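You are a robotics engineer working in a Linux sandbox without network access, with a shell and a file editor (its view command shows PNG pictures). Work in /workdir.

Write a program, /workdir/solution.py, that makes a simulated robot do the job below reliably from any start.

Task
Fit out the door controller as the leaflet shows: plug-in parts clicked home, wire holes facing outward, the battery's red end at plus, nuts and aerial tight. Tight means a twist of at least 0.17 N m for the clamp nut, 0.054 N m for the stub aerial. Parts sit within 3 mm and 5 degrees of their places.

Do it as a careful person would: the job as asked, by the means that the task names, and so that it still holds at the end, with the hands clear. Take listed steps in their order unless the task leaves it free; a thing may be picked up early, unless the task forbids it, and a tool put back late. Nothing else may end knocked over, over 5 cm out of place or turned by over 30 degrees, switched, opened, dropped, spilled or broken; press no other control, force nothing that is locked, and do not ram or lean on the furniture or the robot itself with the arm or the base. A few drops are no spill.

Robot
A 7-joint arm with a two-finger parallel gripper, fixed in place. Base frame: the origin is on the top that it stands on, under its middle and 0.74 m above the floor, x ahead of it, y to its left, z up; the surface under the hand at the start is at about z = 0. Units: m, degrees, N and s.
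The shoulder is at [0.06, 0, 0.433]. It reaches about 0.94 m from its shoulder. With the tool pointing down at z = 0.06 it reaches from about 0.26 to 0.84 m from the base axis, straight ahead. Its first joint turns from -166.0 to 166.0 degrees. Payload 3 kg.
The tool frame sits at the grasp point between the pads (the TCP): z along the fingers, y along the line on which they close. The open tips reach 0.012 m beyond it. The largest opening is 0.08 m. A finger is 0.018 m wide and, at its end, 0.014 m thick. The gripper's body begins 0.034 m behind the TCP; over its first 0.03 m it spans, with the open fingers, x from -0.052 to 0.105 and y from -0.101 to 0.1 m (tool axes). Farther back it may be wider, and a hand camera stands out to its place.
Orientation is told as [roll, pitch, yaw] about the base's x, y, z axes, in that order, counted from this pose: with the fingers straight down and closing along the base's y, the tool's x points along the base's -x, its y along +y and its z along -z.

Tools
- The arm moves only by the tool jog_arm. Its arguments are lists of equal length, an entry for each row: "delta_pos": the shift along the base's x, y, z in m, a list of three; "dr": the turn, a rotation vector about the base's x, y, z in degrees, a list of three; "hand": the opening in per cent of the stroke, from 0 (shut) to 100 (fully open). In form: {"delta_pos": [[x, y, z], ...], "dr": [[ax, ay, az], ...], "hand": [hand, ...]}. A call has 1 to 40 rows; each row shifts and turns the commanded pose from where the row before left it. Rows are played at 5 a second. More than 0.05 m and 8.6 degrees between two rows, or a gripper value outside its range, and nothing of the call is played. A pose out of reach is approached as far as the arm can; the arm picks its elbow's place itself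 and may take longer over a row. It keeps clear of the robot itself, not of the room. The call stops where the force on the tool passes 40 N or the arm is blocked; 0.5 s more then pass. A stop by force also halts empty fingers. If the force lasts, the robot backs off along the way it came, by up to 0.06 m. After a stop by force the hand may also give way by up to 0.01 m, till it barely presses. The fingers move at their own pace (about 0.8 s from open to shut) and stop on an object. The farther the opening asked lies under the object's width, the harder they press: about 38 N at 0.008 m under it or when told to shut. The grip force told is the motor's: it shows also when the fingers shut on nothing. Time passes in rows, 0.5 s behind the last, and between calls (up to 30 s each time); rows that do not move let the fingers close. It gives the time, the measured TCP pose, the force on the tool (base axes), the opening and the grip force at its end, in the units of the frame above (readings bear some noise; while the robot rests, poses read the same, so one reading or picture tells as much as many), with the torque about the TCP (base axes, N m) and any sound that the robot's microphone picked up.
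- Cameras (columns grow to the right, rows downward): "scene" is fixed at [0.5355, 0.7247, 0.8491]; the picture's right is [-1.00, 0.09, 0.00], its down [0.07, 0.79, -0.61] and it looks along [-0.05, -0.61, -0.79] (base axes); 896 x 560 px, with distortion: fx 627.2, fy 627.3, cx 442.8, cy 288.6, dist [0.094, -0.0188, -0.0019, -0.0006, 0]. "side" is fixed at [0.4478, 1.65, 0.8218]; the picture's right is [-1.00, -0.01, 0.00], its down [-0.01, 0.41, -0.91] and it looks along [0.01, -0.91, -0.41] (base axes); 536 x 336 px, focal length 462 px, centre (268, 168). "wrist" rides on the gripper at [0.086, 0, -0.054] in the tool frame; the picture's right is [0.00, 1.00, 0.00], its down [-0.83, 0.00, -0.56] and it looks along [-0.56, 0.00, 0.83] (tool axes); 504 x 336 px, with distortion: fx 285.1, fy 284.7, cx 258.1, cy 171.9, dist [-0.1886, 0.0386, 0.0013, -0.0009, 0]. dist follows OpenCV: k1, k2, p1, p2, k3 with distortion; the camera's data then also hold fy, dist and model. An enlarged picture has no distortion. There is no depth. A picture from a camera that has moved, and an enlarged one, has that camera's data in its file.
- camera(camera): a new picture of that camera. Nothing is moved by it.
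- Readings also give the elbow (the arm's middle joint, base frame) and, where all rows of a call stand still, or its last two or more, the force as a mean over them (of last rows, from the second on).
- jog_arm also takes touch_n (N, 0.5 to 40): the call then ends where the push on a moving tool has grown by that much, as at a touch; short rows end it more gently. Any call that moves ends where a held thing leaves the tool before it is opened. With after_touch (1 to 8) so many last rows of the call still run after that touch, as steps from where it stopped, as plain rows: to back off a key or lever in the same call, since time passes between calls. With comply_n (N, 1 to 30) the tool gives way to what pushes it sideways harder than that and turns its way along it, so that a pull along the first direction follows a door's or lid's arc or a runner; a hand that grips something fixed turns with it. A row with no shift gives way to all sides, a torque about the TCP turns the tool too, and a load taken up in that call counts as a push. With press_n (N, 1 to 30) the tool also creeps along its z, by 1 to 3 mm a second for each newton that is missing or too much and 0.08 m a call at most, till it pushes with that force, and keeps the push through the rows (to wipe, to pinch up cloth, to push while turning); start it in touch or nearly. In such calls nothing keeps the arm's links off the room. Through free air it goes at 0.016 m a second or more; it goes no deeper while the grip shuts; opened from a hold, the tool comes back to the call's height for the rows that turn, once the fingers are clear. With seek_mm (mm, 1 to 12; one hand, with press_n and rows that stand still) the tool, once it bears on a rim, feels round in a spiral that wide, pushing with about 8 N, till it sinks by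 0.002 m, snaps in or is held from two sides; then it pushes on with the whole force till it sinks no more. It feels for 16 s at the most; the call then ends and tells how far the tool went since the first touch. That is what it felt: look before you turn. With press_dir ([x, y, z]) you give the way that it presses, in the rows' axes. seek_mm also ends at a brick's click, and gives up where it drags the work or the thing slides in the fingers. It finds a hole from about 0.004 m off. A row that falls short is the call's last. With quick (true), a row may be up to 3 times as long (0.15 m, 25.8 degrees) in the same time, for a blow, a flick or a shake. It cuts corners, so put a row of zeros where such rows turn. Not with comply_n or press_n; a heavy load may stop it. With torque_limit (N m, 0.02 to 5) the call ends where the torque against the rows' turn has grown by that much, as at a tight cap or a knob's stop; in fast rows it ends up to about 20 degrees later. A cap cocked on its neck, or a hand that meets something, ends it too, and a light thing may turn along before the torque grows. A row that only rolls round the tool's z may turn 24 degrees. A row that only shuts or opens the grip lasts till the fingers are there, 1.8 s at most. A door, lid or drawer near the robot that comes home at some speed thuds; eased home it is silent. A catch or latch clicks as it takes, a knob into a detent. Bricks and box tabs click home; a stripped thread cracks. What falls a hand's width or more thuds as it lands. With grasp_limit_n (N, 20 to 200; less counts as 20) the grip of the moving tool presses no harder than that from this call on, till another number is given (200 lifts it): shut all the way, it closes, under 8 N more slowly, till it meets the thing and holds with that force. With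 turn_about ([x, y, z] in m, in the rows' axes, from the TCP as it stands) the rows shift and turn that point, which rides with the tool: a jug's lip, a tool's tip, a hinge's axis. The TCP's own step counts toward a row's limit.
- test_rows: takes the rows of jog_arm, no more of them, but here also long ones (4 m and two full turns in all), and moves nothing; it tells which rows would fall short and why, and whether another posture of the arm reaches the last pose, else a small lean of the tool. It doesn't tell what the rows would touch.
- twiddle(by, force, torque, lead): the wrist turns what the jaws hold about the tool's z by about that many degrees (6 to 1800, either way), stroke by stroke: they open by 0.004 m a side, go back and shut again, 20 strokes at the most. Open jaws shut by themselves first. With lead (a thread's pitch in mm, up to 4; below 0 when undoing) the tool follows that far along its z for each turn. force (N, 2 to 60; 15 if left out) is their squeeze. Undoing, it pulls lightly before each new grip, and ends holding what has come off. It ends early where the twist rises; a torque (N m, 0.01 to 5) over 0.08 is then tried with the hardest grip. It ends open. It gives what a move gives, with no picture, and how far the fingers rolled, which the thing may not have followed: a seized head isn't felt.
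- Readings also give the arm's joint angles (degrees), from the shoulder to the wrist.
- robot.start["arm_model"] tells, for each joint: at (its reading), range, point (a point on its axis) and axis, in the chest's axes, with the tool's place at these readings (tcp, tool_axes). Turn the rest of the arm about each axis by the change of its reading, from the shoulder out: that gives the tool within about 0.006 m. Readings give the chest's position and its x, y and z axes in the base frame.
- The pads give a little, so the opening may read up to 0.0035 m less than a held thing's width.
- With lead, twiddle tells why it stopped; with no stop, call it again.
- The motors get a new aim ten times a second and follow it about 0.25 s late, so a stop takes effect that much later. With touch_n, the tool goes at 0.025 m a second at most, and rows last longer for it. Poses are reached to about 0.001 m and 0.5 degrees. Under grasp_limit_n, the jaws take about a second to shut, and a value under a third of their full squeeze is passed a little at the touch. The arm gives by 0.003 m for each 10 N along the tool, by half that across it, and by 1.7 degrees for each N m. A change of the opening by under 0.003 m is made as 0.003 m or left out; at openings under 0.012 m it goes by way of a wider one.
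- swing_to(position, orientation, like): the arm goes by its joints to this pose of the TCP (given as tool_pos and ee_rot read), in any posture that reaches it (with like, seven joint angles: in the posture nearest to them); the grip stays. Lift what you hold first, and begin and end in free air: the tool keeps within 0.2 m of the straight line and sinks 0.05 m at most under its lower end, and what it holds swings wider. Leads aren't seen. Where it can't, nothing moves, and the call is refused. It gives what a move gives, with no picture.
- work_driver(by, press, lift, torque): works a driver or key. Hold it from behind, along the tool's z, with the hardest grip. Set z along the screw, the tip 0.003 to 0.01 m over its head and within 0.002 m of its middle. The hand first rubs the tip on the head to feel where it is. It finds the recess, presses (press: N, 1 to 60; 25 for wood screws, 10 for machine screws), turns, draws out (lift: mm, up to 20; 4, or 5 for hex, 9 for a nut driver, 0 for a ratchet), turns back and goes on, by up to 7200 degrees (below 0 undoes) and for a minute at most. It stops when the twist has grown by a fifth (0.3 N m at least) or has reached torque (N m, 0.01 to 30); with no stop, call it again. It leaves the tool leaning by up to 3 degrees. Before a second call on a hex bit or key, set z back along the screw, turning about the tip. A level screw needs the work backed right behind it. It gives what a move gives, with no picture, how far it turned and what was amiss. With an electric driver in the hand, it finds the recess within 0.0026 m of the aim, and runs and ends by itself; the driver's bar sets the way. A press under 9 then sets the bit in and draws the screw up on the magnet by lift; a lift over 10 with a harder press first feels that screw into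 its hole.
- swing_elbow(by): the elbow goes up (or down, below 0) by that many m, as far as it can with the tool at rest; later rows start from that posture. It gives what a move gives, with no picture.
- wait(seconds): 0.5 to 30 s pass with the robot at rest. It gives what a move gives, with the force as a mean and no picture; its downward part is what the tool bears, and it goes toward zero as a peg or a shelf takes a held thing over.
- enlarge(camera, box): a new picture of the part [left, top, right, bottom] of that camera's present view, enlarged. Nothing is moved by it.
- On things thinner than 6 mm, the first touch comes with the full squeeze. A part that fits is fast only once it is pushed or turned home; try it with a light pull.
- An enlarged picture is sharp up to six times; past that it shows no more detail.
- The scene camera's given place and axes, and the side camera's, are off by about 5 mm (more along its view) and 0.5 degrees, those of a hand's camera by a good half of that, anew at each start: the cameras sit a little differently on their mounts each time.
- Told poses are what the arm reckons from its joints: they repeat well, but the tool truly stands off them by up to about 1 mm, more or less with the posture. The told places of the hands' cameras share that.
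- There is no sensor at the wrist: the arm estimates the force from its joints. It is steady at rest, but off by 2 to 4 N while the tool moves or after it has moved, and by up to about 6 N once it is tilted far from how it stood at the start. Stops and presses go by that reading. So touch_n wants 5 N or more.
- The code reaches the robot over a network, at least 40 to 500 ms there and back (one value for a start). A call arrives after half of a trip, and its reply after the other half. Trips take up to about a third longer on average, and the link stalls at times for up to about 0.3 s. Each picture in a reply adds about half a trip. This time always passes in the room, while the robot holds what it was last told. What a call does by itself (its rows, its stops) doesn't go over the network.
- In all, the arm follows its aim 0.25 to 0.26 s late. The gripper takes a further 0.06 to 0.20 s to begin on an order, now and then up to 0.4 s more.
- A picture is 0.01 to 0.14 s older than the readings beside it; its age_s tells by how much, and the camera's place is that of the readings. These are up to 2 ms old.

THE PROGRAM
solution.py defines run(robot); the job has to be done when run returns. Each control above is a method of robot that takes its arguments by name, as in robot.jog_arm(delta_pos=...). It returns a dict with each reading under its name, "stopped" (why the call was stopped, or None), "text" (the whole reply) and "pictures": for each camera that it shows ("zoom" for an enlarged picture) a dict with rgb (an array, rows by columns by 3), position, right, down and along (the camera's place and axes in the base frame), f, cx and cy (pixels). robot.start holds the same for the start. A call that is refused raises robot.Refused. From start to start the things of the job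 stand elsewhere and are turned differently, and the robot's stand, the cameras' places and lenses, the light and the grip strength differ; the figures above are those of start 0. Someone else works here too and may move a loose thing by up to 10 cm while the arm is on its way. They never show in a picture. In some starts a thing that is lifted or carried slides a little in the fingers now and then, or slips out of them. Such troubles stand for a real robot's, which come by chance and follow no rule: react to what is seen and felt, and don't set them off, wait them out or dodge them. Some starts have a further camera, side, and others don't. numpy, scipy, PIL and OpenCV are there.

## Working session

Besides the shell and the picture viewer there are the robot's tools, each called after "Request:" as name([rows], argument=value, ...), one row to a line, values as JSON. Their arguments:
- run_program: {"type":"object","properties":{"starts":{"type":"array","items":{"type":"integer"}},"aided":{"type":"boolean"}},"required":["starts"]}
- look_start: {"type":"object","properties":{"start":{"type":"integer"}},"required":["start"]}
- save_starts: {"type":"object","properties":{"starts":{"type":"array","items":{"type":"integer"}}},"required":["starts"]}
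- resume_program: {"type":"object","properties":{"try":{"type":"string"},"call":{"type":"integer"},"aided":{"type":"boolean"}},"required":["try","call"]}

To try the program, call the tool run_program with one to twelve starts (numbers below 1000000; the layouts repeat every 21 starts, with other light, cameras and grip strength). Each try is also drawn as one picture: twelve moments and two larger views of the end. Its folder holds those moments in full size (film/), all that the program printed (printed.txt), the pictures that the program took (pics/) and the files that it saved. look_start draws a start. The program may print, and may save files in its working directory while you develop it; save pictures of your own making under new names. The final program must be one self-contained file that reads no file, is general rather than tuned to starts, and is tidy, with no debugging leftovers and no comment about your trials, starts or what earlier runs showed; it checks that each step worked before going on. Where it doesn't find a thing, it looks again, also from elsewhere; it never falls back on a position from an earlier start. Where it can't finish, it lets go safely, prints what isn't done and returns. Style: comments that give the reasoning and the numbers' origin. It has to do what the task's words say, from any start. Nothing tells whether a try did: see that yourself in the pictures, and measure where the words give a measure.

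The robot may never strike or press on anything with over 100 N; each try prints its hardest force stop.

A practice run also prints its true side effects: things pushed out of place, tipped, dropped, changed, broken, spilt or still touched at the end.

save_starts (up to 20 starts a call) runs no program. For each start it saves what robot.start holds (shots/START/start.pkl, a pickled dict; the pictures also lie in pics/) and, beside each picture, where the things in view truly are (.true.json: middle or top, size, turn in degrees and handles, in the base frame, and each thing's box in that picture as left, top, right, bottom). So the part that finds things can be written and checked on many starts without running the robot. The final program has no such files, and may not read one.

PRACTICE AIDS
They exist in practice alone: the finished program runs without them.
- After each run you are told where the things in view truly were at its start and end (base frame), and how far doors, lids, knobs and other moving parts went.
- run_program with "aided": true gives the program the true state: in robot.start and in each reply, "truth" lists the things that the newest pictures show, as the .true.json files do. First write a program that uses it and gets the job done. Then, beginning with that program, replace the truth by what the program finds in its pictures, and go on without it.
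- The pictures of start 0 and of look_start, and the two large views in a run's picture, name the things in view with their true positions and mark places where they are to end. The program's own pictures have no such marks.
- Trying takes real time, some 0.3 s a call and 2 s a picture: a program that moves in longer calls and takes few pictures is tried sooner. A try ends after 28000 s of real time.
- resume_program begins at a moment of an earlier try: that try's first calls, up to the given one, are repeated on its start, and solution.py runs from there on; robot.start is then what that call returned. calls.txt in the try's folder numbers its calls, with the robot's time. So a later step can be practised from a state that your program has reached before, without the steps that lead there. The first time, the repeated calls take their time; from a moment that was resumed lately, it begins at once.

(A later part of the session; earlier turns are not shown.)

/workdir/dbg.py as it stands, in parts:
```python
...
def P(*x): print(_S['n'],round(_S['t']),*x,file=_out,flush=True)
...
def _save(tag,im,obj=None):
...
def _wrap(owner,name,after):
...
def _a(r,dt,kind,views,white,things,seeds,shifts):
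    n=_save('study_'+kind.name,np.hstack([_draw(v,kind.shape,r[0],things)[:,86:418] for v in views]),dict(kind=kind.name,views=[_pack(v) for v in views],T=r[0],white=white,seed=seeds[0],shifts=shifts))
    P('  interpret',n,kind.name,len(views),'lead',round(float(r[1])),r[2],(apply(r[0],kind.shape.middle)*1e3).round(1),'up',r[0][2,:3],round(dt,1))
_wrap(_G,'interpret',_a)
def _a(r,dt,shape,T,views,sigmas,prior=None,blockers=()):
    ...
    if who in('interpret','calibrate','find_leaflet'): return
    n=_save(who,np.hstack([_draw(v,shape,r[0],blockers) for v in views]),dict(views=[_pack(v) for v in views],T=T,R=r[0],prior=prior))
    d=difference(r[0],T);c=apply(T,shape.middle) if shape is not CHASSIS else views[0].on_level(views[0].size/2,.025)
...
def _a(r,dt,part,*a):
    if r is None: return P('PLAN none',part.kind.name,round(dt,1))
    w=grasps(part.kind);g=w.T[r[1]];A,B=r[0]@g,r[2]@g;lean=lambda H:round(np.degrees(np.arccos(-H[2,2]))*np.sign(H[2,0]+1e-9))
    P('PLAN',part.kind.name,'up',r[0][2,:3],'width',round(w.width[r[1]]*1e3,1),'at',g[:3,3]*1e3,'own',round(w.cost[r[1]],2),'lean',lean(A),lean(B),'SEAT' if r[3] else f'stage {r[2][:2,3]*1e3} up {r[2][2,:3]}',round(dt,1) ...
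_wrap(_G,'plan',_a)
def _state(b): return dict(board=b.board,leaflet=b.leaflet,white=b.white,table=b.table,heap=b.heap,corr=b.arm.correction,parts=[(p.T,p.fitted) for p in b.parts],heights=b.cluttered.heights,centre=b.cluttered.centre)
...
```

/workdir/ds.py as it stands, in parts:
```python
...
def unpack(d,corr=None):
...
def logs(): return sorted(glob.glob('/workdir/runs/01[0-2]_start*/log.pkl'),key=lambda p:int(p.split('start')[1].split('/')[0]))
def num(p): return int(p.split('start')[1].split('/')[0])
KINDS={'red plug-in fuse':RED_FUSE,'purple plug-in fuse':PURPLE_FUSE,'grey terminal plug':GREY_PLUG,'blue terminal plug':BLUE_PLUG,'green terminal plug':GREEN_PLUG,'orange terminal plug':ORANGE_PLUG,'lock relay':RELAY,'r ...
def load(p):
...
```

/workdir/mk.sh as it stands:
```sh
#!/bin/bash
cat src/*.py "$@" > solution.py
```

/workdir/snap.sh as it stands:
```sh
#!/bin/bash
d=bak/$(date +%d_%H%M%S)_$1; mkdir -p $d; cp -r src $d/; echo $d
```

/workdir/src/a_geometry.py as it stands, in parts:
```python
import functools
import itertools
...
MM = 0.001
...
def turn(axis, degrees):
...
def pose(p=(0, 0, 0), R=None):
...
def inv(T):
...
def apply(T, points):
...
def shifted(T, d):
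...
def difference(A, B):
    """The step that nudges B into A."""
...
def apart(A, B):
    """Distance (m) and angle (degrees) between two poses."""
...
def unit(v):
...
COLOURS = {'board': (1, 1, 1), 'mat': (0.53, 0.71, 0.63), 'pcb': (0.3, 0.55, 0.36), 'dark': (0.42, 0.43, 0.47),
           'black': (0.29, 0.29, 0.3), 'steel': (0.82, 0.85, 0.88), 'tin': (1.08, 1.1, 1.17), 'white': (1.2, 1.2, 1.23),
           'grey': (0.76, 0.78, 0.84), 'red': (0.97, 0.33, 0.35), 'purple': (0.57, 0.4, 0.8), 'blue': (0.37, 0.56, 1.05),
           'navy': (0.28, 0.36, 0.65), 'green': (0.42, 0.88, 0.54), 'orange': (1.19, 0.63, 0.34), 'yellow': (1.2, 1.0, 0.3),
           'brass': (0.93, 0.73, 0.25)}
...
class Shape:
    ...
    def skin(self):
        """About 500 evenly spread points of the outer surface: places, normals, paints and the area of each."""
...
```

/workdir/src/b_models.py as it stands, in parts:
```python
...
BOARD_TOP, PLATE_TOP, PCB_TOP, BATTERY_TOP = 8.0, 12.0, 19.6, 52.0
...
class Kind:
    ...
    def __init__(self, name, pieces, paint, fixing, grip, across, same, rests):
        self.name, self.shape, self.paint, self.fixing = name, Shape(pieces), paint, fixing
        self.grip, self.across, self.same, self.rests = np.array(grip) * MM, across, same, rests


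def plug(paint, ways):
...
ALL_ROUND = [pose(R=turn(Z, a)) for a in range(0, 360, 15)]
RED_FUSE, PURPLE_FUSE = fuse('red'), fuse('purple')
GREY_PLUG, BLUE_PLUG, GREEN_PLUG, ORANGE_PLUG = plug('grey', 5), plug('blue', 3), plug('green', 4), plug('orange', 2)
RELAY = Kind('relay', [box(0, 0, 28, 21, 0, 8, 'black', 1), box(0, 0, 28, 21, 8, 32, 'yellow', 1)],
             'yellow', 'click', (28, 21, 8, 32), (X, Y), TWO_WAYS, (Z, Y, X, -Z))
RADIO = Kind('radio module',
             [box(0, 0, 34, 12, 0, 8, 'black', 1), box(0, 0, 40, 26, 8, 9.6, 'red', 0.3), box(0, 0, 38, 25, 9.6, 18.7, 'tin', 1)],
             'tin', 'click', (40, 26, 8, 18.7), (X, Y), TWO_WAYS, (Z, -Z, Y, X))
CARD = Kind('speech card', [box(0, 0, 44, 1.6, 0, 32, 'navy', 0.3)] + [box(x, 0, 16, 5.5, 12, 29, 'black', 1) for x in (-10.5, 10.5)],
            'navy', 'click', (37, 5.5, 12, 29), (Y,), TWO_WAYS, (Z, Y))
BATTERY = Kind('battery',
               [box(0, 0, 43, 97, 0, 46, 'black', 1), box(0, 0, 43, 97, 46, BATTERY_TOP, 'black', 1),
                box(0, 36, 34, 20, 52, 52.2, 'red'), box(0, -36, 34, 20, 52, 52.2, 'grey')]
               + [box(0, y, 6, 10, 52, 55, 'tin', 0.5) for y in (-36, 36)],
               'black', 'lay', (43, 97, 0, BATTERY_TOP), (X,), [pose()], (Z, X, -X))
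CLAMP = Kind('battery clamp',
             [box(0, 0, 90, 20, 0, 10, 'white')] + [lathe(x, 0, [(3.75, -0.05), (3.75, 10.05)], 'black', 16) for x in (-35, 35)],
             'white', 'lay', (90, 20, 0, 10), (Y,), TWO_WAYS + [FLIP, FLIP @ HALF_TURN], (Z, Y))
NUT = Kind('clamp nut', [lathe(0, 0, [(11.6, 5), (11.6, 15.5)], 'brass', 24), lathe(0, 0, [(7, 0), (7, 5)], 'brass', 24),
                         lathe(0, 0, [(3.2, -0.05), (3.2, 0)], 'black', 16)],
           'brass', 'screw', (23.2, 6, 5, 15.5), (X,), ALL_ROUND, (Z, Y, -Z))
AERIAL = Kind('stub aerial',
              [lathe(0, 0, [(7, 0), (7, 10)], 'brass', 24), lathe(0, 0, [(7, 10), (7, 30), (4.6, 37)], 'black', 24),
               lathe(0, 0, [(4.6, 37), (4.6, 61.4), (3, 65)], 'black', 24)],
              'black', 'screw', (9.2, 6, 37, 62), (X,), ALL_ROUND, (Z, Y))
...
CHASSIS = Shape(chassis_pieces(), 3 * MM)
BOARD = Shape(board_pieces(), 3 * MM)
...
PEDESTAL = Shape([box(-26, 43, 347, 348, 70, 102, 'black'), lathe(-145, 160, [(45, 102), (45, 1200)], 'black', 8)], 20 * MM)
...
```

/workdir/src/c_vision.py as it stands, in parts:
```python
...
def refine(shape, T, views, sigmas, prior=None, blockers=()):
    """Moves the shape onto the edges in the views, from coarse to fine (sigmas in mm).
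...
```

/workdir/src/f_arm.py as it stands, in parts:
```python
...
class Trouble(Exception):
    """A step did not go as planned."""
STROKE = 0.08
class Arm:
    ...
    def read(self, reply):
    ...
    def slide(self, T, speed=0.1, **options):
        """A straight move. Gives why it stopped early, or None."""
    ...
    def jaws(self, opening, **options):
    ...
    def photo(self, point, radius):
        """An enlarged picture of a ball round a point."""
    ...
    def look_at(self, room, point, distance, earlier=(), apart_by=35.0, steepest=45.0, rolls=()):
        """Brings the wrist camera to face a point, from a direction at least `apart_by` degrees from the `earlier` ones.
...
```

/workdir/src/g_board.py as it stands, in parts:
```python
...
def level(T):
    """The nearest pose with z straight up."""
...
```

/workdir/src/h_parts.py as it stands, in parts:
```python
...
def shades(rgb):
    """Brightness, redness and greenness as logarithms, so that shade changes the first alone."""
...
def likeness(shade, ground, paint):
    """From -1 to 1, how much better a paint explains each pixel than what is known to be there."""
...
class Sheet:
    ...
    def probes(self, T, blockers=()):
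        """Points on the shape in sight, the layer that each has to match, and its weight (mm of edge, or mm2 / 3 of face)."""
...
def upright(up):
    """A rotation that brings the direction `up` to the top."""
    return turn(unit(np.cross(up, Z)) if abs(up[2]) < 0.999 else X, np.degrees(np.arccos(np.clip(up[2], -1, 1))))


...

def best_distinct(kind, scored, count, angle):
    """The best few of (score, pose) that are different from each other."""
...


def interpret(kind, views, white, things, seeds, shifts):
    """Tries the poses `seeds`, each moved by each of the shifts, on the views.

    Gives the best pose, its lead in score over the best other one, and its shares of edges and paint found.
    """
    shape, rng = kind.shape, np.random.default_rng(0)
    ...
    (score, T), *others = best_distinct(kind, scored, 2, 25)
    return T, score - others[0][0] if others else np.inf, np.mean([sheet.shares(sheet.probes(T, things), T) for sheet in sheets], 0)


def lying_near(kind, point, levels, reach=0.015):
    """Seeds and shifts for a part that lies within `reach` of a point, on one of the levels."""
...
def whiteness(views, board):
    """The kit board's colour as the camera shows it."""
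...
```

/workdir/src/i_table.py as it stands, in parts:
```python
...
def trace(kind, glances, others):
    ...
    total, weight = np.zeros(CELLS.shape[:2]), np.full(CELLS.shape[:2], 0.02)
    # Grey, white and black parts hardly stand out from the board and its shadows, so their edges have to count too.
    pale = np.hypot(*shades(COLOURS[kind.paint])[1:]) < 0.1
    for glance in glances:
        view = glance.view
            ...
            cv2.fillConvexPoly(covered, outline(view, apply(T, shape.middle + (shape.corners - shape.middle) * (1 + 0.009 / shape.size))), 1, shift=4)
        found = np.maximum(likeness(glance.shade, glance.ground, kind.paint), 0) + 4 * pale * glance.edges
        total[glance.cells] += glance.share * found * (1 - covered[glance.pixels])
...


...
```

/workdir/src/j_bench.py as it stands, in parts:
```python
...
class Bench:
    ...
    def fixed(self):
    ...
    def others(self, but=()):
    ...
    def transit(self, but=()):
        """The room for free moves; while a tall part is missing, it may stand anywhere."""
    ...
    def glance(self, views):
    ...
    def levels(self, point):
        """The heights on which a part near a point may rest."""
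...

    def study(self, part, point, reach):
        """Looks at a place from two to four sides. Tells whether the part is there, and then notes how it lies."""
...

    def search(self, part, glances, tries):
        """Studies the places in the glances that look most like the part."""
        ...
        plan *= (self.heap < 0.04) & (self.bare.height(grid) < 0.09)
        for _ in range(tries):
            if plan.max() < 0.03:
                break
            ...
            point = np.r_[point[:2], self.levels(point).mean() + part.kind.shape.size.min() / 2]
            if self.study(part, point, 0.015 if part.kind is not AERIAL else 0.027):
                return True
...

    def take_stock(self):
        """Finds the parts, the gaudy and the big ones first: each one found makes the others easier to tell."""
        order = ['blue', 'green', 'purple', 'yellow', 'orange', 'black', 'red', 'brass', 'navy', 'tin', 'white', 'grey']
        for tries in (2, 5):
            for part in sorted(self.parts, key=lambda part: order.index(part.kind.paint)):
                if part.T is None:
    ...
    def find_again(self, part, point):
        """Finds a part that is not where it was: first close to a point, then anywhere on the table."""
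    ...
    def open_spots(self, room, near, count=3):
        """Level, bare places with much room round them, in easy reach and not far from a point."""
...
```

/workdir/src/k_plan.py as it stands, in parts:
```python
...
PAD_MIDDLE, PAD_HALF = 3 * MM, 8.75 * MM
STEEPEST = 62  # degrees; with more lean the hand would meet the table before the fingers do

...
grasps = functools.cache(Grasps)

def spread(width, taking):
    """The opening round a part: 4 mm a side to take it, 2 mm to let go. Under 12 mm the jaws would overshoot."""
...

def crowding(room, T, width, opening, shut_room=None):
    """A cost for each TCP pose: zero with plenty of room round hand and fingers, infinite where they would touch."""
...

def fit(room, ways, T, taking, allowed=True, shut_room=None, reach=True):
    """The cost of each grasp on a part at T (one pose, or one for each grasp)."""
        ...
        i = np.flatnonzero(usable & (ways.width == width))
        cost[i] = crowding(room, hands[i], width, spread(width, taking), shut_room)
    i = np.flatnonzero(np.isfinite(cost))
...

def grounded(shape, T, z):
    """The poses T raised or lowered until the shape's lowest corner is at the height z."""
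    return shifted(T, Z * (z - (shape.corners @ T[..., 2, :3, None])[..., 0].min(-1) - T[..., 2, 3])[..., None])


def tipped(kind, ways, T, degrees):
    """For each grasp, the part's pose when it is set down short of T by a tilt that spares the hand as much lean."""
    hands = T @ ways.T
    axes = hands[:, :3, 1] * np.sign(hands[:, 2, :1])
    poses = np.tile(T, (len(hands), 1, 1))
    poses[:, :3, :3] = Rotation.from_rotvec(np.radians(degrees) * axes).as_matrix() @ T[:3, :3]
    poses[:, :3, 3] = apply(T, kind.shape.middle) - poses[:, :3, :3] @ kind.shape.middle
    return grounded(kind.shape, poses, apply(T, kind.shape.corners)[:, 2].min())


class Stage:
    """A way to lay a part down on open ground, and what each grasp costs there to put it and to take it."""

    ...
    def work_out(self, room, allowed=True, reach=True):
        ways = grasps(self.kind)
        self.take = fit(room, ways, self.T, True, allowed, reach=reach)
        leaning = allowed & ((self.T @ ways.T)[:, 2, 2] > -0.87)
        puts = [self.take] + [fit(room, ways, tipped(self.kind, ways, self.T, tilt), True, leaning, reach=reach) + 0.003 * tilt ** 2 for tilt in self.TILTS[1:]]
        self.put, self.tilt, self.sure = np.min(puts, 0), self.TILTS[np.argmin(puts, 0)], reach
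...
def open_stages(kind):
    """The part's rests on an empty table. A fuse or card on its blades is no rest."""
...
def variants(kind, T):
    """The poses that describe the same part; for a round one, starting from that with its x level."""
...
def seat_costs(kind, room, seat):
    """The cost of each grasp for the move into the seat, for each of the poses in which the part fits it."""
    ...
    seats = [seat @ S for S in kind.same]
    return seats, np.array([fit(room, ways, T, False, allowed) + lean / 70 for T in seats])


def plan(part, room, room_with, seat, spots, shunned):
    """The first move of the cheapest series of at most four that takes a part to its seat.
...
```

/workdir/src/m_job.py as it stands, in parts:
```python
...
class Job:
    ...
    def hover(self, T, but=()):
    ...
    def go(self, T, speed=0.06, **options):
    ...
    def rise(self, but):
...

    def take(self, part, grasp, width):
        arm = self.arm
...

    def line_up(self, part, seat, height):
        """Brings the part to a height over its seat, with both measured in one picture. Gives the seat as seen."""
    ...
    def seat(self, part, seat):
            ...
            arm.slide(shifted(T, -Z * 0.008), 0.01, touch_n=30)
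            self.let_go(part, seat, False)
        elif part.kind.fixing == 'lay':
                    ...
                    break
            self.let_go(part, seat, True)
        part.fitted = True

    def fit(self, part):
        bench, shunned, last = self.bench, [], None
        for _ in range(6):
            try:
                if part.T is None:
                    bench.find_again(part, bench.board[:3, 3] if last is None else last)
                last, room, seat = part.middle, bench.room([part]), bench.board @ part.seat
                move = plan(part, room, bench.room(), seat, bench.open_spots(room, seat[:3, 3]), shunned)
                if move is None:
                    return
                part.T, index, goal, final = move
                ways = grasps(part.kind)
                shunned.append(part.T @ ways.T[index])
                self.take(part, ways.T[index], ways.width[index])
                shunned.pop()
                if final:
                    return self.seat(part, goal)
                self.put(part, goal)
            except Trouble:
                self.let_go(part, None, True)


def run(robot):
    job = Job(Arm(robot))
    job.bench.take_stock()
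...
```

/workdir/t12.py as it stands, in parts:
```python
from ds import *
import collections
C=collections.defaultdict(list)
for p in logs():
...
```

```bash
cd /workdir && python3 - <<'E'
p='src/h_parts.py';s=open(p).read()
s=s.replace("""    Gives the best pose, its lead in score over the best other one, and its shares of edges and paint found.
""","""    Gives the best pose, its score, its lead over the best other pose, and its shares of edges and paint found.
""")
s=s.replace("    return T, score - others[0][0] if others else np.inf, np.mean(","    lead = score - others[0][0] if others else np.inf\n    return T, score, lead, np.mean(")
open(p,'w').write(s)
E
cat > t11.py <<'E'
from ds import *
import sys
for p in logs():
    if num(p) not in map(int,sys.argv[1:]): continue
    L,B,corr=load(p);white=whiteness([unpack(d,corr) for d in L['survey']],B);out=[]
    for k,t in enumerate(L['parts']):
        kind=KINDS[t['name']];V=[unpack(d,corr) for j,d in L['close'] if j==k][:2];c=np.array(t['centre']);th=[(BOARD,B),(CHASSIS,B),(PEDESTAL,pose())]
        if len(V)<2: continue
        s=kind.name.split()[0]
        for q in [kind]+([x for x in(GREY_PLUG,RADIO,CLAMP) if x is not kind] if kind in(GREY_PLUG,RADIO,CLAMP) else [RELAY] if kind is NUT else [NUT] if kind is RELAY else [RED_FUSE] if kind is ORANGE_PLUG else []):
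            T,sc,lead,sh=interpret(q,V,white,th,*lying_near(q,c+[.004,-.003,0],[0,.004,.008,.012]))
            s+=f" {'' if q is kind else '/'}{sc:.0f},{min(lead,999):.0f},{sh[0]:.2f},{sh[1]:.2f}"
        out.append(s)
    print(num(p),' | '.join(out))
E
export OMP_NUM_THREADS=1 OPENBLAS_NUM_THREADS=1; (python3 t11.py 1 2 > tmp/a.txt & python3 t11.py 0 12 > tmp/b.txt; wait); cat tmp/a.txt tmp/b.txt
```

```text
1 green 723,196,0.83,0.87 | purple 293,158,0.75,0.79 | blue 507,195,0.67,0.82 | grey 379,169,0.74,0.20 /181,135,0.57,0.09 /-52,22,0.30,-0.09 | red 268,100,0.74,0.80 | relay 711,230,0.66,0.70 /188,12,0.21,0.67 | orange 368,125,0.80,0.74 /4,2,0.38,-0.11 | relay 807,243,0.82,0.76 /203,17,0.22,0.71 | speech 147,157,0.57,0.27 | battery 1632,999,0.74,0.31 | clamp 352,45,0.76,0.89 /11,1,0.17,0.14 | stub 396,423,0.74,0.84 | radio 397,404,0.82,0.19 /-148,8,0.40,-0.33 /-47,22,0.14,0.04 | battery 510,458,0.85,0.11 /-18,29,0.11,0.16 /-48,53,0.11,0.08 | clamp 330,111,0.70,0.77 /-2,49,0.18,0.10
2 red 287,142,0.70,0.88 | green 574,191,0.61,0.90 | relay 748,212,0.62,0.84 /223,12,0.24,0.77 | blue 419,98,0.51,0.81 | relay 402,134,0.60,0.37 /53,12,0.19,0.24 | grey 233,104,0.64,0.25 /40,93,0.34,0.00 /205,37,0.02,0.55 | orange 376,116,0.75,0.74 /29,16,0.41,-0.01 | purple 240,98,0.67,0.75 | speech 257,268,0.51,0.39 | battery 2086,999,0.68,0.42 | radio 595,441,0.66,0.69 /354,45,0.37,0.58 /230,95,0.08,0.35 | stub 295,265,0.70,0.72 | clamp 359,70,0.79,0.78 /12,13,0.15,0.14 | clamp 221,39,0.67,0.86 /-23,1,0.19,0.17
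0 blue 452,50,0.68,0.80 | relay 775,272,0.77,0.76 /239,10,0.28,0.80 | green 526,139,0.65,0.77 | grey 214,136,0.55,0.07 /66,61,0.46,-0.02 /-74,23,0.23,-0.07 | orange 406,33,0.69,0.81 /25,18,0.34,0.12 | red 232,122,0.62,0.72 | purple 271,138,0.59,0.89 | speech 288,290,0.50,0.49 | battery 1192,372,0.85,0.69 /309,2,0.18,0.82 /218,156,0.23,0.49 | battery 2300,999,0.68,0.46 | clamp 348,117,0.75,0.81 /-6,23,0.18,0.09 | stub 367,378,0.70,0.78 | radio 219,171,0.67,0.07 /-112,16,0.33,-0.28 /-28,9,0.18,0.04 | clamp 346,95,0.77,0.76 /-4,81,0.16,0.11
12 relay 626,251,0.79,0.55 /203,7,0.29,0.68 | blue 524,149,0.75,0.94 | green 594,182,0.77,0.84 | orange 405,32,0.72,0.84 /31,22,0.36,0.12 | red 255,76,0.75,0.62 | grey 261,139,0.62,0.09 /-50,49,0.28,-0.07 /-2,11,0.35,-0.02 | relay 787,340,0.66,0.85 /168,6,0.33,0.77 | purple 231,83,0.69,0.72 | speech 144,999,0.55,0.19 | radio 359,401,0.72,0.26 /-63,30,0.47,-0.28 /8,17,0.26,0.03 | battery 1685,999,0.60,0.32 | clamp 284,12,0.63,0.72 /42,116,0.19,0.20 | stub 281,335,0.48,0.67 | battery 306,286,0.87,-0.04 /-280,6,0.07,-0.43 /-203,1,0.27,-0.29 | clamp 249,27,0.58,0.61 /-110,31,0.14,-0.08
```

```bash
cd /workdir && python3 - <<'E'
p='src/h_parts.py';s=open(p).read()
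s=s.replace('''def best_distinct(''','''def grounded(shape, T, z):
    """The poses T raised or lowered until the shape's lowest corner is at the height z."""
    return shifted(T, Z * (z - (shape.corners @ T[..., 2, :3, None])[..., 0].min(-1) - T[..., 2, 3])[..., None])


def righted(kind, T):
    """The pose turned about the part's middle until the side that is most nearly up is quite so."""
    up = T[:3, :3].T @ Z
    if kind.same is ALL_ROUND and abs(up[2]) < 0.7:
        side = unit(up * [1, 1, 0])
    else:
        side = np.sign(up) * (np.abs(up) == np.abs(up).max())
    R = upright(T[:3, :3] @ side) @ T[:3, :3]
    return pose(apply(T, kind.shape.middle) - R @ kind.shape.middle, R)


def best_distinct(''')
s=s.replace("if abs(up[2]) < 0.999 else X,","if abs(up[2]) < 1 - 1e-12 else X,")
s=s.replace('''    lead = score - others''','''    # Most parts lie flat on the table or the board, which is believed if it explains the views nearly as well.
    flat = righted(kind, T)
    foot = apply(flat, shape.corners)[:, 2].min()
    ground = BOARD_TOP * MM * (foot > BOARD_TOP * MM / 2)
    if apart(flat, T)[1] < 9 and abs(foot - ground) < 0.003:
        flat = grounded(shape, flat, ground)
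        tight = np.diag(np.r_[3 * MM, 3 * MM, 0.01 * MM, np.radians([0.02, 0.02, 5])] ** -2.0)
        flat = refine(shape, flat, views, (0.8, 0.6, 0.4, 0.3, 0.25), (flat, tight), things)[0]
        if sum(sheet.score(sheet.probes(flat, things), flat[None])[0, 0] for sheet in sheets) > score - 22 * len(views):
            T = flat
    lead = score - others''')
open(p,'w').write(s)

p='src/b_models.py';s=open(p).read()
s=s.replace("        self.grip, self.across, self.same, self.rests = np.array(grip) * MM, across, same, rests\n","        self.grip, self.across, self.same, self.rests = np.array(grip) * MM, across, same, rests\n        self.pale = np.ptp(COLOURS[paint]) < 0.1\n")
open(p,'w').write(s)
p='src/i_table.py';s=open(p).read()
s=s.replace("    # Grey, white and black parts hardly stand out from the board and its shadows, so their edges have to count too.\n    pale = np.hypot(*shades(COLOURS[kind.paint])[1:]) < 0.1\n","")
s=s.replace("        found = np.maximum(likeness(glance.shade, glance.ground, kind.paint), 0) + 4 * pale * glance.edges","        # Grey, white and black parts hardly stand out from the board and its shadows, so their edges have to count too.\n        found = np.maximum(likeness(glance.shade, glance.ground, kind.paint), 0) + 4 * kind.pale * glance.edges")
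open(p,'w').write(s)

p='src/j_bench.py';s=open(p).read()
a=s.index("    def study(");b=s.index("    def search(")
s=s[:a]+'''    def study(self, part, point, reach, rivals=()):
        """Looks at a place from two to four sides. Tells whether the part is there, and then notes how it lies.

        rivals are other kinds of part that might be taken for it.
        """
        arm, kind, room, views = self.arm, part.kind, self.transit([part]), []
        things, part.T = self.fixed() + self.others([part]), None
        # A part shows half or more of its edges, and a gaudy one its paint; pale paint looks much like the board.
        least = np.array([0.42, -0.15 if kind.pale or kind is CARD else 0.25])
        for count in (2, 3, 4):
            while len(views) < count:
                earlier = [view.eye - point for view in views]
                if not (arm.look_at(room, point, 0.22, earlier, 40) or arm.look_at(room, point, 0.25, earlier, 12)):
                    break
                views.append(arm.photo(point, 1.3 * kind.shape.radius + reach))
            if not views:
                return False
            T, score, lead, shares = interpret(kind, views, self.white, things, *lying_near(kind, point, self.levels(point), reach))
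            if (shares > least + 0.08).all() and lead > 20 * len(views) or len(views) < count or (shares < least - 0.12).any():
                break
            point = apply(T, kind.shape.middle)
        if (shares > least).all() and all(
                interpret(rival, views, self.white, things, *lying_near(rival, point, self.levels(point), reach))[1] < score for rival in rivals):
            part.T = T
        return part.T is not None

'''+s[b:]
s=s.replace("""        for _ in range(tries):
            if plan.max() < 0.03:""","""        rivals = {other.kind for other in self.parts if other.kind.pale and part.kind.pale and not other.fitted} - {part.kind, BATTERY, AERIAL}
        for _ in range(tries):
            if plan.max() < 0.03:""").replace("0.015 if part.kind is not AERIAL else 0.027):","0.015 if part.kind is not AERIAL else 0.027, rivals):")
s=s.replace("['blue', 'green', 'purple', 'yellow', 'orange', 'black', 'red', 'brass', 'navy', 'tin', 'white', 'grey']","[BLUE_PLUG, GREEN_PLUG, PURPLE_FUSE, RELAY, ORANGE_PLUG, BATTERY, RED_FUSE, NUT, CARD, CLAMP, RADIO, AERIAL, GREY_PLUG]").replace("order.index(part.kind.paint)","order.index(part.kind)")
open(p,'w').write(s)

p='src/k_plan.py';s=open(p).read()
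a=s.index("def grounded(");b=s.index("def tipped(")
s=s[:a]+s[b:]
s=s.replace("def fit(room, ways, T, taking, allowed=True, shut_room=None, reach=True):","def fit(room, ways, T, slack, allowed=True, shut_room=None, reach=True):")
s=s.replace("spread(width, taking), shut_room)","spread(width, slack), shut_room)")
a=s.index("def spread(");b=s.index("def crowding(")
s=s[:a]+'''def spread(width, slack):
    """The opening round a part. Under 12 mm the jaws would go by way of a wider one."""
    return max(width + slack, 0.013)


'''+s[b:]
s=s.replace("STEEPEST = 62 ","# How much wider than the part the jaws stand: to take it, to take it askew, and to let go of it between neighbours.\nTAKING, ASKEW, LEAVING = 0.008, 0.014, 0.004\nSTEEPEST = 62 ")
s=s.replace("fit(room, ways, self.T, True,","fit(room, ways, self.T, TAKING,").replace("tilt), True, leaning","tilt), TAKING, leaning").replace("fit(room, ways, T, False, allowed)","fit(room, ways, T, LEAVING, allowed)")
a=s.index("def plan(")
s=s[:a]+'''Move = collections.namedtuple('Move', 'hand width slack goal grasp seats')


def pick_costs(part, room, room_with, shunned):
    """The poses that a part may be taken as, the jaws' slack for each, and the cost of every grasp on each.

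    A part that leans on something can also be taken as if it lay flat: the pads right it, or hold it by its corners.
    shunned lists TCP poses that have failed before.
    """
    kind, ways = part.kind, grasps(part.kind)
    starts = [(T, TAKING) for T in variants(kind, part.T)]
    costs = [fit(room_with, ways, T, slack, shut_room=room) for T, slack in starts]
    flat = righted(kind, part.T)
    if apart(flat, part.T)[1] > 4:
        for T, slack in itertools.product(variants(kind, flat), (TAKING, ASKEW)):
            hands = T @ ways.T
            # Only with much of the part between the pads is there still enough when it turns.
            costs.append(fit(room_with, ways, T, slack, (hands[:, 2, 2] < -0.9) & (ways.cost < 0.5), room) + 0.9 + 0.2 * (slack == TAKING))
            starts.append((T, slack))
    for row, (T, _) in zip(costs, starts):
        for hand in shunned:
            row += 0.5 * (np.abs(T @ ways.T - hand)[:, :3].max((1, 2)) < 0.15)
    return starts, np.array(costs)


def plan(part, room, room_with, seat, spots, shunned, stops_left):
    """The first move of the cheapest way to take a part to its seat, laying it down at most `stops_left` times; or None."""
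    kind, ways = part.kind, grasps(part.kind)
    seats, into = seat_costs(kind, room, seat)
    starts, out = pick_costs(part, room, room_with, shunned)
    stages = [Stage(kind, pose(spot, turn(Z, yaw)) @ stage.T, stage) for spot in spots for yaw in range(0, 360, 30) for stage in open_stages(kind)]
    own, seated = (ways.cost + 1).astype(np.float32), into.min(0)
    for _ in range(60):
        put, take = np.array([stage.put for stage in stages]), np.array([stage.take for stage in stages])
        # held[n][g] is the cost from holding the part by grasp g to its seat with at most n stops, lying[n][k] from stage k.
        held, lying, stopping = [seated], [], np.inf
        for _ in range(stops_left):
            lying.append((take + (own + held[-1])).min(1))
            stopping = (put + lying[-1][:, None]).min(0)
            held.append(np.minimum(seated, stopping))
        # What is taken askew has to be laid down first.
        total = out + own + np.array([held[-1] if k < len(kind.same) else stopping + np.zeros_like(own) for k in range(len(starts))])
        if not np.isfinite(total.min()):
            return None
        start, first = np.unravel_index(total.argmin(), total.shape)
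        g, stops = first, []
        for n in reversed(range(stops_left)):
            if held[n + 1][g] >= seated[g] and (stops or start < len(kind.same)):
                break
            stops.append(stages[(put[:, g] + lying[n]).argmin()])
            g = (stops[-1].take + own + held[n]).argmin()
        doubtful = [stage for stage in stops if not stage.sure]
        if not doubtful:
            goal = tipped(kind, ways, stops[0].T, stops[0].tilt[first])[first] if stops else seats[into[:, first].argmin()]
            T, slack = starts[start]
            return Move(T @ ways.T[first], ways.width[first], slack, goal, ways.T[first], not stops)
        doubtful[0].work_out(room, np.isfinite(doubtful[0].put))
    return None
'''
s=s.replace("+ lean / 70 for T in seats])","+ lean / 70 for T in seats], np.float32)")
open(p,'w').write(s)
p='src/a_geometry.py';s=open(p).read()
s=s.replace("import functools","import collections\nimport functools")
open(p,'w').write(s)

p='src/m_job.py';s=open(p).read()
a=s.index("    def take(");b=s.index("    def line_up(")
s=s[:a]+'''    def take(self, part, move):
        arm, kind = self.arm, part.kind
        if arm.asked < STROKE:
            arm.jaws(STROKE)
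        self.hover(move.hand)
        # From here on the part is described in the same way as the move does.
        part.T = min(variants(kind, part.T), key=lambda T: apart(T @ move.grasp, move.hand)[1])
        before = part.T
        self.last_look(part)
        change = level(part.T @ inv(before))
        T = pose(move.hand[:3, 3] + (part.middle - apply(before, kind.shape.middle)) * [1, 1, 0], change[:3, :3] @ move.hand[:3, :3])
        arm.asked = spread(move.width, move.slack)
        self.go(shifted(T, Z * (arm.T[2, 3] - T[2, 3])))
        self.go(shifted(T, Z * 0.015))
        arm.slide(T, 0.02, touch_n=7)
        arm.jaws(0)
        self.width = arm.opening
        if not move.width - 0.004 < arm.opening < move.width + move.slack / 2:
            raise Trouble('the jaws missed the part')
        # Shutting has centred the part between the pads and, if it could, turned its faces to them.
        held = inv(arm.T) @ part.T
        if arm.opening < move.width + 0.0007:
            side = held[:3, :3] @ move.grasp[:3, 1]
            R = Rotation.from_rotvec(np.cross(side, Y)).as_matrix() @ held[:3, :3]
            held = pose(apply(held, kind.shape.middle) - R @ kind.shape.middle, R)
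        held[1, 3] -= apply(held, kind.shape.middle)[1]
        self.grasp, arm.load, part.T = inv(held), apply(held, kind.shape.skin[0][::4]), None
        self.rise([part])
        self.look_in_hand(part)

    def let_go(self, part, T, slack):
        self.arm.jaws(spread(self.width + 0.001, slack))
        part.T, self.grasp, self.arm.load = T, None, np.zeros((0, 3))
        self.rise([part])

    def put(self, part, move):
        """Lays the part on open ground, and looks how it has settled."""
        arm, shape, room = self.arm, part.kind.shape, self.bench.room([part])
        hand, ground = move.goal @ move.grasp, apply(move.goal, shape.corners)[:, 2].min()
        self.hover(hand, [part])
        self.look_in_hand(part)
        # If the part has turned between the pads, the hand makes up for as much of that as the table lets it.
        error = difference(move.goal, hand @ inv(self.grasp))[3:] @ hand[:3, 1]
        for R in [turn(hand[:3, 1], np.degrees(error) * share) @ hand[:3, :3] for share in (1, 0.6, 0.3, 0)] + [upright(-hand[:3, 2]) @ hand[:3, :3]]:
            T = grounded(shape, pose(hand[:3, 3], R) @ inv(self.grasp), ground) @ self.grasp
            if np.isfinite(crowding(room, shifted(T, Z * MM)[None], self.width, spread(self.width, TAKING))[0]):
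                break
        self.go(shifted(T, Z * (arm.T[2, 3] - T[2, 3])))
        self.go(shifted(T, Z * 0.005))
        arm.slide(shifted(T, -Z * 0.0005), 0.01, touch_n=5)
        self.let_go(part, arm.T @ inv(self.grasp), TAKING)
        if not self.bench.study(part, part.middle, 0.012):
            raise Trouble('the part did not stay')

'''+s[b:]
s=s.replace("self.let_go(part, seat, False)","self.let_go(part, seat, LEAVING)").replace("self.let_go(part, seat, True)","self.let_go(part, seat, TAKING)")
a=s.index("    def fit(");b=s.index("def run(")
s=s[:a]+'''    def fit(self, part):
        bench, shunned, last, stops = self.bench, [], None, 3
        for _ in range(6):
            try:
                if part.T is None:
                    bench.find_again(part, bench.board[:3, 3] if last is None else last)
                    stops = 3
                last, room, seat = part.middle, bench.room([part]), bench.board @ part.seat
                setting = part, room, bench.room(), seat, bench.open_spots(room, seat[:3, 3]), shunned
                move = plan(*setting, stops) or plan(*setting, 3)
                if move is None:
                    return
                shunned.append(move.hand)
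                self.take(part, move)
                shunned.pop()
                if move.seats:
                    return self.seat(part, move.goal)
                stops, last = max(stops - 1, 0), move.goal[:3, 3]
                self.put(part, move)
            except Trouble:
                self.let_go(part, None, TAKING)


'''+s[b:]
open(p,'w').write(s)

p='dbg.py';s=open(p).read()
s=s.replace("'lead',round(float(r[1])),r[2],","'score',round(float(r[1])),'lead',round(min(float(r[2]),999)),r[3],")
a=s.index("    w=grasps(part.kind);g=");b=s.index("_wrap(_G,'plan',_a)")
s=s[:a]+"""    g=r.grasp;lean=lambda H:round(np.degrees(np.arccos(min(-H[2,2],1)))*np.sign(H[2,0]+1e-9))
    P('PLAN',part.kind.name,'up',part.T[2,:3],'width',round(r.width*1e3,1),round(r.slack*1e3),'at',(g[:3,3]*1e3).round(1),'lean',lean(r.hand),lean(r.goal@g),'SEAT' if r.seats else f'stage {(r.goal[:2,3]*1e3).round()} up {r.goal[2,:3]}',round(dt,1))
"""+s[b:]
s=s.replace("    n=_save(who,","    if who=='interpret': return\n    n=_save(who,")
open(p,'w').write(s)
E
cat > fk.sh <<'E'
#!/bin/bash
cd /workdir; export OMP_NUM_THREADS=1 OPENBLAS_NUM_THREADS=1; ./mk.sh dbg.py $EXTRA
for n in "$@"; do (timeout 560 python3 fk.py $n 2>&1 | tail -5) & done; wait
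E
chmod +x fk.sh; ./fk.sh 1 12;  for n in 1 12; do grep -v "^[0-9]* [0-9]*   " tmp/fk$n/out.txt | cut -d' ' -f3- | sed 's/  */ /g' | cut -c1-130 | tail -n +6; done
```

```text
574 195 764 []
745 239 964 []
stock missing [] 71
PLAN red fuse up [0. 1. 0.] width 19.0 8 at [ 0. 12. 12.6] lean 0 0 stage [ 399. -225.] up [0. 1. 0.] 1.6
TROUBLE in take the part has moved
PLAN red fuse up [0. 1. 0.] width 19.0 8 at [ 0. 12. 12.6] lean 0 0 stage [ 399. -225.] up [0. 1. 0.] 0.6
PLAN red fuse up [ 0. 1. -0.] width 19.0 8 at [ 0. 12.9 20.5] lean 50 -40 SEAT 0.6
FITTED red fuse cpu 122 real 131
PLAN purple fuse up [ 0.46 0.73 -0.51] width 19.0 14 at [ 0. 12.9 13.7] lean -15 -15 stage [ 399. -225.] up [0. 1. 0.] 1.6
PLAN purple fuse up [ 0.47 0.81 -0.36] width 19.0 14 at [ 0. 12. 14.5] lean 0 0 stage [ 399. -225.] up [0. 1. 0.] 1.1
PLAN purple fuse up [0.48 0.88 0.01] width 19.0 14 at [ 0. 12. 14.5] lean 0 0 stage [ 399. -225.] up [0. 1. 0.] 0.7
PLAN none purple fuse 0.7
PLAN purple fuse up [ 0.47 0.88 -0.1 ] width 19.0 14 at [ 0. 12. 14.5] lean 0 0 stage [ 399. -225.] up [0. 1. 0.] 0.7
PLAN none purple fuse 0.6
PLAN purple fuse up [ 0.48 0.88 -0.07] width 19.0 14 at [ 0. 12. 14.5] lean 0 0 stage [ 399. -225.] up [0. 1. 0.] 0.7
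PLAN none purple fuse 0.6
PLAN purple fuse up [ 0.47 0.88 -0.09] width 19.0 14 at [ 0. 12. 14.5] lean 0 0 stage [ 399. -225.] up [0. 1. 0.] 0.7
FAILED purple fuse cpu 155 real 164
PLAN grey plug up [-0. 1. 0.] width 37.5 8 at [ 0. 11.3 14.3] lean 45 45 stage [ 414. -268.] up [0. 1. 0.] 2.4
PLAN grey plug up [-0.01 1. -0.02] width 37.5 8 at [ 0. 13.9 22.7] lean -36 55 stage [ 414. -280.] up [0. 0. 1.] 0.7
PLAN grey plug up [-0. 0. 1.] width 16.0 8 at [ 0. 0. 24.] lean 0 0 SEAT 0.5
FITTED grey plug cpu 168 real 178
PLAN blue plug up [0. 1. 0.] width 22.5 8 at [ 0. 9.8 15.9] lean -10 -10 stage [ 384. -268.] up [0. 1. 0.] 3.2
PLAN blue plug up [-0. 1. -0.] width 22.5 8 at [ 0. 15.4 23.4] lean 55 -35 SEAT 0.6
FITTED blue plug cpu 181 real 192
PLAN green plug up [0. 1. 0.] width 30.0 8 at [ 0. 9.8 11.3] lean -10 -10 stage [ 359. -268.] up [0. 1. 0.] 3.2
PLAN green plug up [ 0. 1. -0.] width 30.0 8 at [ 0. 13.1 25.7] lean 55 -35 SEAT 0.5
FITTED green plug cpu 196 real 208
PLAN orange plug up [-0. 0. 1.] width 16.0 8 at [ 0. 0. 24.] lean 0 0 SEAT 3.1
FITTED orange plug cpu 203 real 215
PLAN relay up [0. 1. 0.] width 28.0 8 at [ 0. 6. 20.] lean 0 0 stage [351. 316.] up [0. 1. 0.] 4.2
PLAN relay up [ 0. 1. -0.] width 28.0 8 at [ 0. 10.9 25.7] lean 50 -40 SEAT 1.1
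FITTED relay cpu 216 real 229
PLAN relay up [0. 1. 0.] width 28.0 8 at [ 0. 8.3 14.6] lean 40 40 stage [ 394. -265.] up [0. 1. 0.] 0.9
PLAN relay up [ 0. 1. -0.] width 28.0 8 at [ 0. 14.1 35.8] lean 45 -45 SEAT 0.9
FITTED relay cpu 226 real 239
PLAN radio module up [0. 0. 1.] width 26.0 8 at [ 0. 0. 16.4] lean 0 0 SEAT 3.4
FITTED radio module cpu 233 real 246
PLAN speech card up [-0. -0. 1.] width 5.5 8 at [ 0. 0. 23.5] lean 0 0 SEAT 1.0
FITTED speech card cpu 238 real 251
PLAN battery up [-0. -0. 1.] width 43.0 8 at [ 0. -18. 41.] lean 0 0 SEAT 1.0
FITTED battery cpu 242 real 255
PLAN battery clamp up [0. 0. 1.] width 20.0 8 at [ 0.3 0. 16.6] lean 5 5 SEAT 1.8
FITTED battery clamp cpu 246 real 259
PLAN clamp nut up [-0. -0. 1.] width 23.2 8 at [ 0. 0. 16.2] lean 0 0 SEAT 8.9
FITTED clamp nut cpu 261 real 275
PLAN clamp nut up [-0. -0. 1.] width 23.2 8 at [ 0. 0. 16.2] lean 0 0 SEAT 8.9
FITTED clamp nut cpu 275 real 292
PLAN stub aerial up [-0. -0. 1.] width 9.2 8 at [ 0. 0. 52.5] lean 0 0 SEAT 8.4
FITTED stub aerial cpu 289 real 308
stock missing [] 68
PLAN red fuse up [-0. 1. 0.] width 19.0 8 at [ 0. 12. 14.5] lean 0 0 stage [364. 292.] up [0. 1. 0.] 1.6
PLAN red fuse up [-0. 1. -0.] width 19.0 8 at [ 0. 13.1 20.3] lean 45 -45 SEAT 0.6
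FITTED red fuse cpu 115 real 129
PLAN none purple fuse 1.5
PLAN none purple fuse 0.6
FAILED purple fuse cpu 118 real 131
PLAN grey plug up [0. 0. 1.] width 37.5 8 at [ 0. 0. 24.] lean 0 0 SEAT 2.0
FITTED grey plug cpu 122 real 136
PLAN blue plug up [-0. 1. 0.] width 22.5 8 at [ 0. 9.6 15.1] lean -25 -25 stage [358. 271.] up [0. 1. 0.] 4.1
PLAN blue plug up [-0. 1. -0.] width 22.5 8 at [ 0. 15.4 23.4] lean 55 -35 SEAT 0.5
FITTED blue plug cpu 134 real 148
PLAN green plug up [-0.02 1. -0.1 ] width 30.0 8 at [ 0. 7.6 18.4] lean 1 -5 stage [372. 302.] up [0. 1. 0.] 3.1
PLAN green plug up [-0. 1. -0.] width 30.0 8 at [ 0. 11.7 27. ] lean -30 60 SEAT 0.3
FITTED green plug cpu 143 real 157
PLAN orange plug up [ 1. -0. 0.] width 16.0 8 at [11.2 0. 29.3] lean -30 60 stage [409. 332.] up [0. 0. 1.] 2.6
PLAN orange plug up [-0. 0. 1.] width 16.0 8 at [ 0. 0. 24.] lean 0 0 SEAT 0.5
FITTED orange plug cpu 152 real 166
PLAN relay up [-0. 1. 0.] width 28.0 8 at [ 0. 11.1 29. ] lean 45 -45 SEAT 1.8
FITTED relay cpu 158 real 172
PLAN relay up [ 0.04 0.93 -0.37] width 28.0 8 at [ 0. 8.9 15.8] lean 7 -15 stage [361. 310.] up [0. 1. 0.] 1.0
PLAN relay up [ 0. 1. -0.] width 28.0 8 at [ 0. 14.1 35.8] lean 45 -45 SEAT 0.8
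FITTED relay cpu 168 real 183
PLAN radio module up [0. 0. 1.] width 40.0 8 at [ 0. 0. 22.5] lean 0 0 SEAT 2.7
FITTED radio module cpu 174 real 189
PLAN speech card up [-0.01 0.07 1. ] width 5.5 8 at [ 0. 0. 25.9] lean 4 0 SEAT 1.2
FITTED speech card cpu 178 real 194
PLAN battery up [0. 0. 1.] width 43.0 8 at [ 0. -18. 41.] lean 0 0 SEAT 1.1
FITTED battery cpu 182 real 198
PLAN battery clamp up [-0. -0. 1.] width 20.0 8 at [ 0. 0. 15.1] lean 0 0 SEAT 1.9
FITTED battery clamp cpu 188 real 204
PLAN clamp nut up [-0.09 -0.08 0.99] width 23.2 8 at [ 0. 0. 16.2] lean -7 0 SEAT 19.7
FITTED clamp nut cpu 210 real 227
PLAN clamp nut up [-0. 0. 1.] width 23.2 8 at [ 0. 0. 16.2] lean 0 0 SEAT 4.4
FITTED clamp nut cpu 219 real 235
PLAN stub aerial up [-0. -0. 1.] width 9.2 8 at [ 0. 0. 52.5] lean 0 0 SEAT 7.8
FITTED stub aerial cpu 229 real 246
```

```bash
cd /workdir
./snap.sh first_job >/dev/null; ./mk.sh dbg.py
```

```text
(no output)
```

Request:
run_program(starts=[12,0])

```text
start 12: the program ran to its end; ended at 3686 s after 2014 calls; force stops 1, the hardest at 50 N; side effects: none; picture: runs/011_start12/film.png
truly, at the start (base frame, m): standby battery middle [0.283, -0.007, 0.036], turned -135.0 degrees; battery clamp middle [0.246, -0.198, 0.013], turned 11.0 degrees; orange terminal plug middle [0.665, 0.332, 0.016], turned -50.0 degrees; green terminal plug middle [0.665, 0.43, 0.018], turned 121.0 degrees; blue terminal plug middle [0.756, 0.368, 0.016], turned -179.0 degrees; grey terminal plug middle [0.594, 0.34, 0.02], turned -135.0 degrees; lock relay middle [0.713, 0.5, 0.011], turned -51.0 degrees; lock relay middle [0.735, 0.172, 0.016], turned 50.0 degrees; purple plug-in fuse middle [0.699, 0.143, 0.007], turned 45.0 degrees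; red plug-in fuse middle [0.759, 0.209, 0.011], turned 156.0 degrees; speech card middle [0.65, 0.185, 0.024], turned -135.0 degrees; radio module middle [0.488, -0.044, 0.018], turned -123.0 degrees; clamp nut middle [0.248, -0.092, 0.016], turned -135.0 degrees; clamp nut middle [0.198, -0.27, 0.008], turned 109.0 degrees; stub aerial middle [0.304, -0.163, 0.041], turned -135.0 degrees; controller chassis middle [0.449, 0.117, 0.046], turned -135.0 degrees
truly, at the end (base frame, m): standby battery middle [0.384, 0.053, 0.04], turned -135.0 degrees; battery clamp middle [0.246, -0.198, 0.013], turned 11.0 degrees; orange terminal plug middle [0.496, 0.243, 0.032], turned -135.0 degrees; green terminal plug middle [0.466, 0.214, 0.032], turned -135.0 degrees; blue terminal plug middle [0.434, 0.182, 0.032], turned -135.0 degrees; grey terminal plug middle [0.594, 0.34, 0.02], turned -135.0 degrees; lock relay middle [0.524, 0.203, 0.036], turned -135.0 degrees; lock relay middle [0.491, 0.17, 0.036], turned -135.0 degrees; purple plug-in fuse middle [0.7, 0.142, 0.007], turned 45.0 degrees; red plug-in fuse middle [0.405, 0.135, 0.026], turned -135.0 degrees; speech card middle [0.558, 0.155, 0.036], turned 45.0 degrees; radio module middle [0.514, 0.112, 0.029], turned 45.0 degrees; clamp nut middle [0.36, 0.028, 0.082], turned 30.0 degrees; clamp nut middle [0.41, 0.078, 0.082], turned -27.0 degrees; stub aerial middle [0.473, 0.068, 0.058], turned 17.0 degrees; controller kit board middle [0.463, 0.103, 0.009], turned -135.0 degrees
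truly, parts that move: brown postal box right side turns from 90 (shut) to 0 (open) degrees: 0 at the start, 0 to 0 on the way, 0 at the end; brown postal box right front ear turns from 90 (shut) to 0 (open) degrees: -0 at the start, -0 to -0 on the way, -0 at the end

start 0: the program ran to its end; ended at 2465 s after 1484 calls; force stops 1, the hardest at 107 N; side effects: none; picture: runs/011_start0/film.png
truly, at the start (base frame, m): standby battery middle [0.283, -0.078, 0.036], turned -135.0 degrees; battery clamp middle [0.186, 0.16, 0.005], turned 2.0 degrees; orange terminal plug middle [0.669, 0.226, 0.016], turned -78.0 degrees; green terminal plug middle [0.69, 0.351, 0.016], turned -113.0 degrees; blue terminal plug middle [0.765, 0.323, 0.012], turned 133.0 degrees; grey terminal plug middle [0.627, 0.291, 0.016], turned -68.0 degrees; lock relay middle [0.797, 0.263, 0.019], turned -110.0 degrees; lock relay middle [0.798, 0.122, 0.011], turned 14.0 degrees; purple plug-in fuse middle [0.484, 0.356, 0.003], turned -9.0 degrees; red plug-in fuse middle [0.551, 0.323, 0.007], turned -24.0 degrees; speech card middle [0.65, 0.114, 0.024], turned -135.0 degrees; radio module middle [0.231, -0.163, 0.018], turned 27.0 degrees; clamp nut middle [0.277, -0.185, 0.016], turned -47.0 degrees; clamp nut middle [0.249, -0.245, 0.016], turned 133.0 degrees; stub aerial middle [0.304, -0.233, 0.041], turned -135.0 degrees; controller chassis middle [0.449, 0.046, 0.046], turned -135.0 degrees
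truly, at the end (base frame, m): 
truly, parts that move: brown postal box right side turns from 90 (shut) to 0 (open) degrees: 0 at the start, 0 to 0 on the way, 0 at the end; brown postal box right front ear turns from 90 (shut) to 0 (open) degrees: -0 at the start, -0 to -0 on the way, -0 at the end
```

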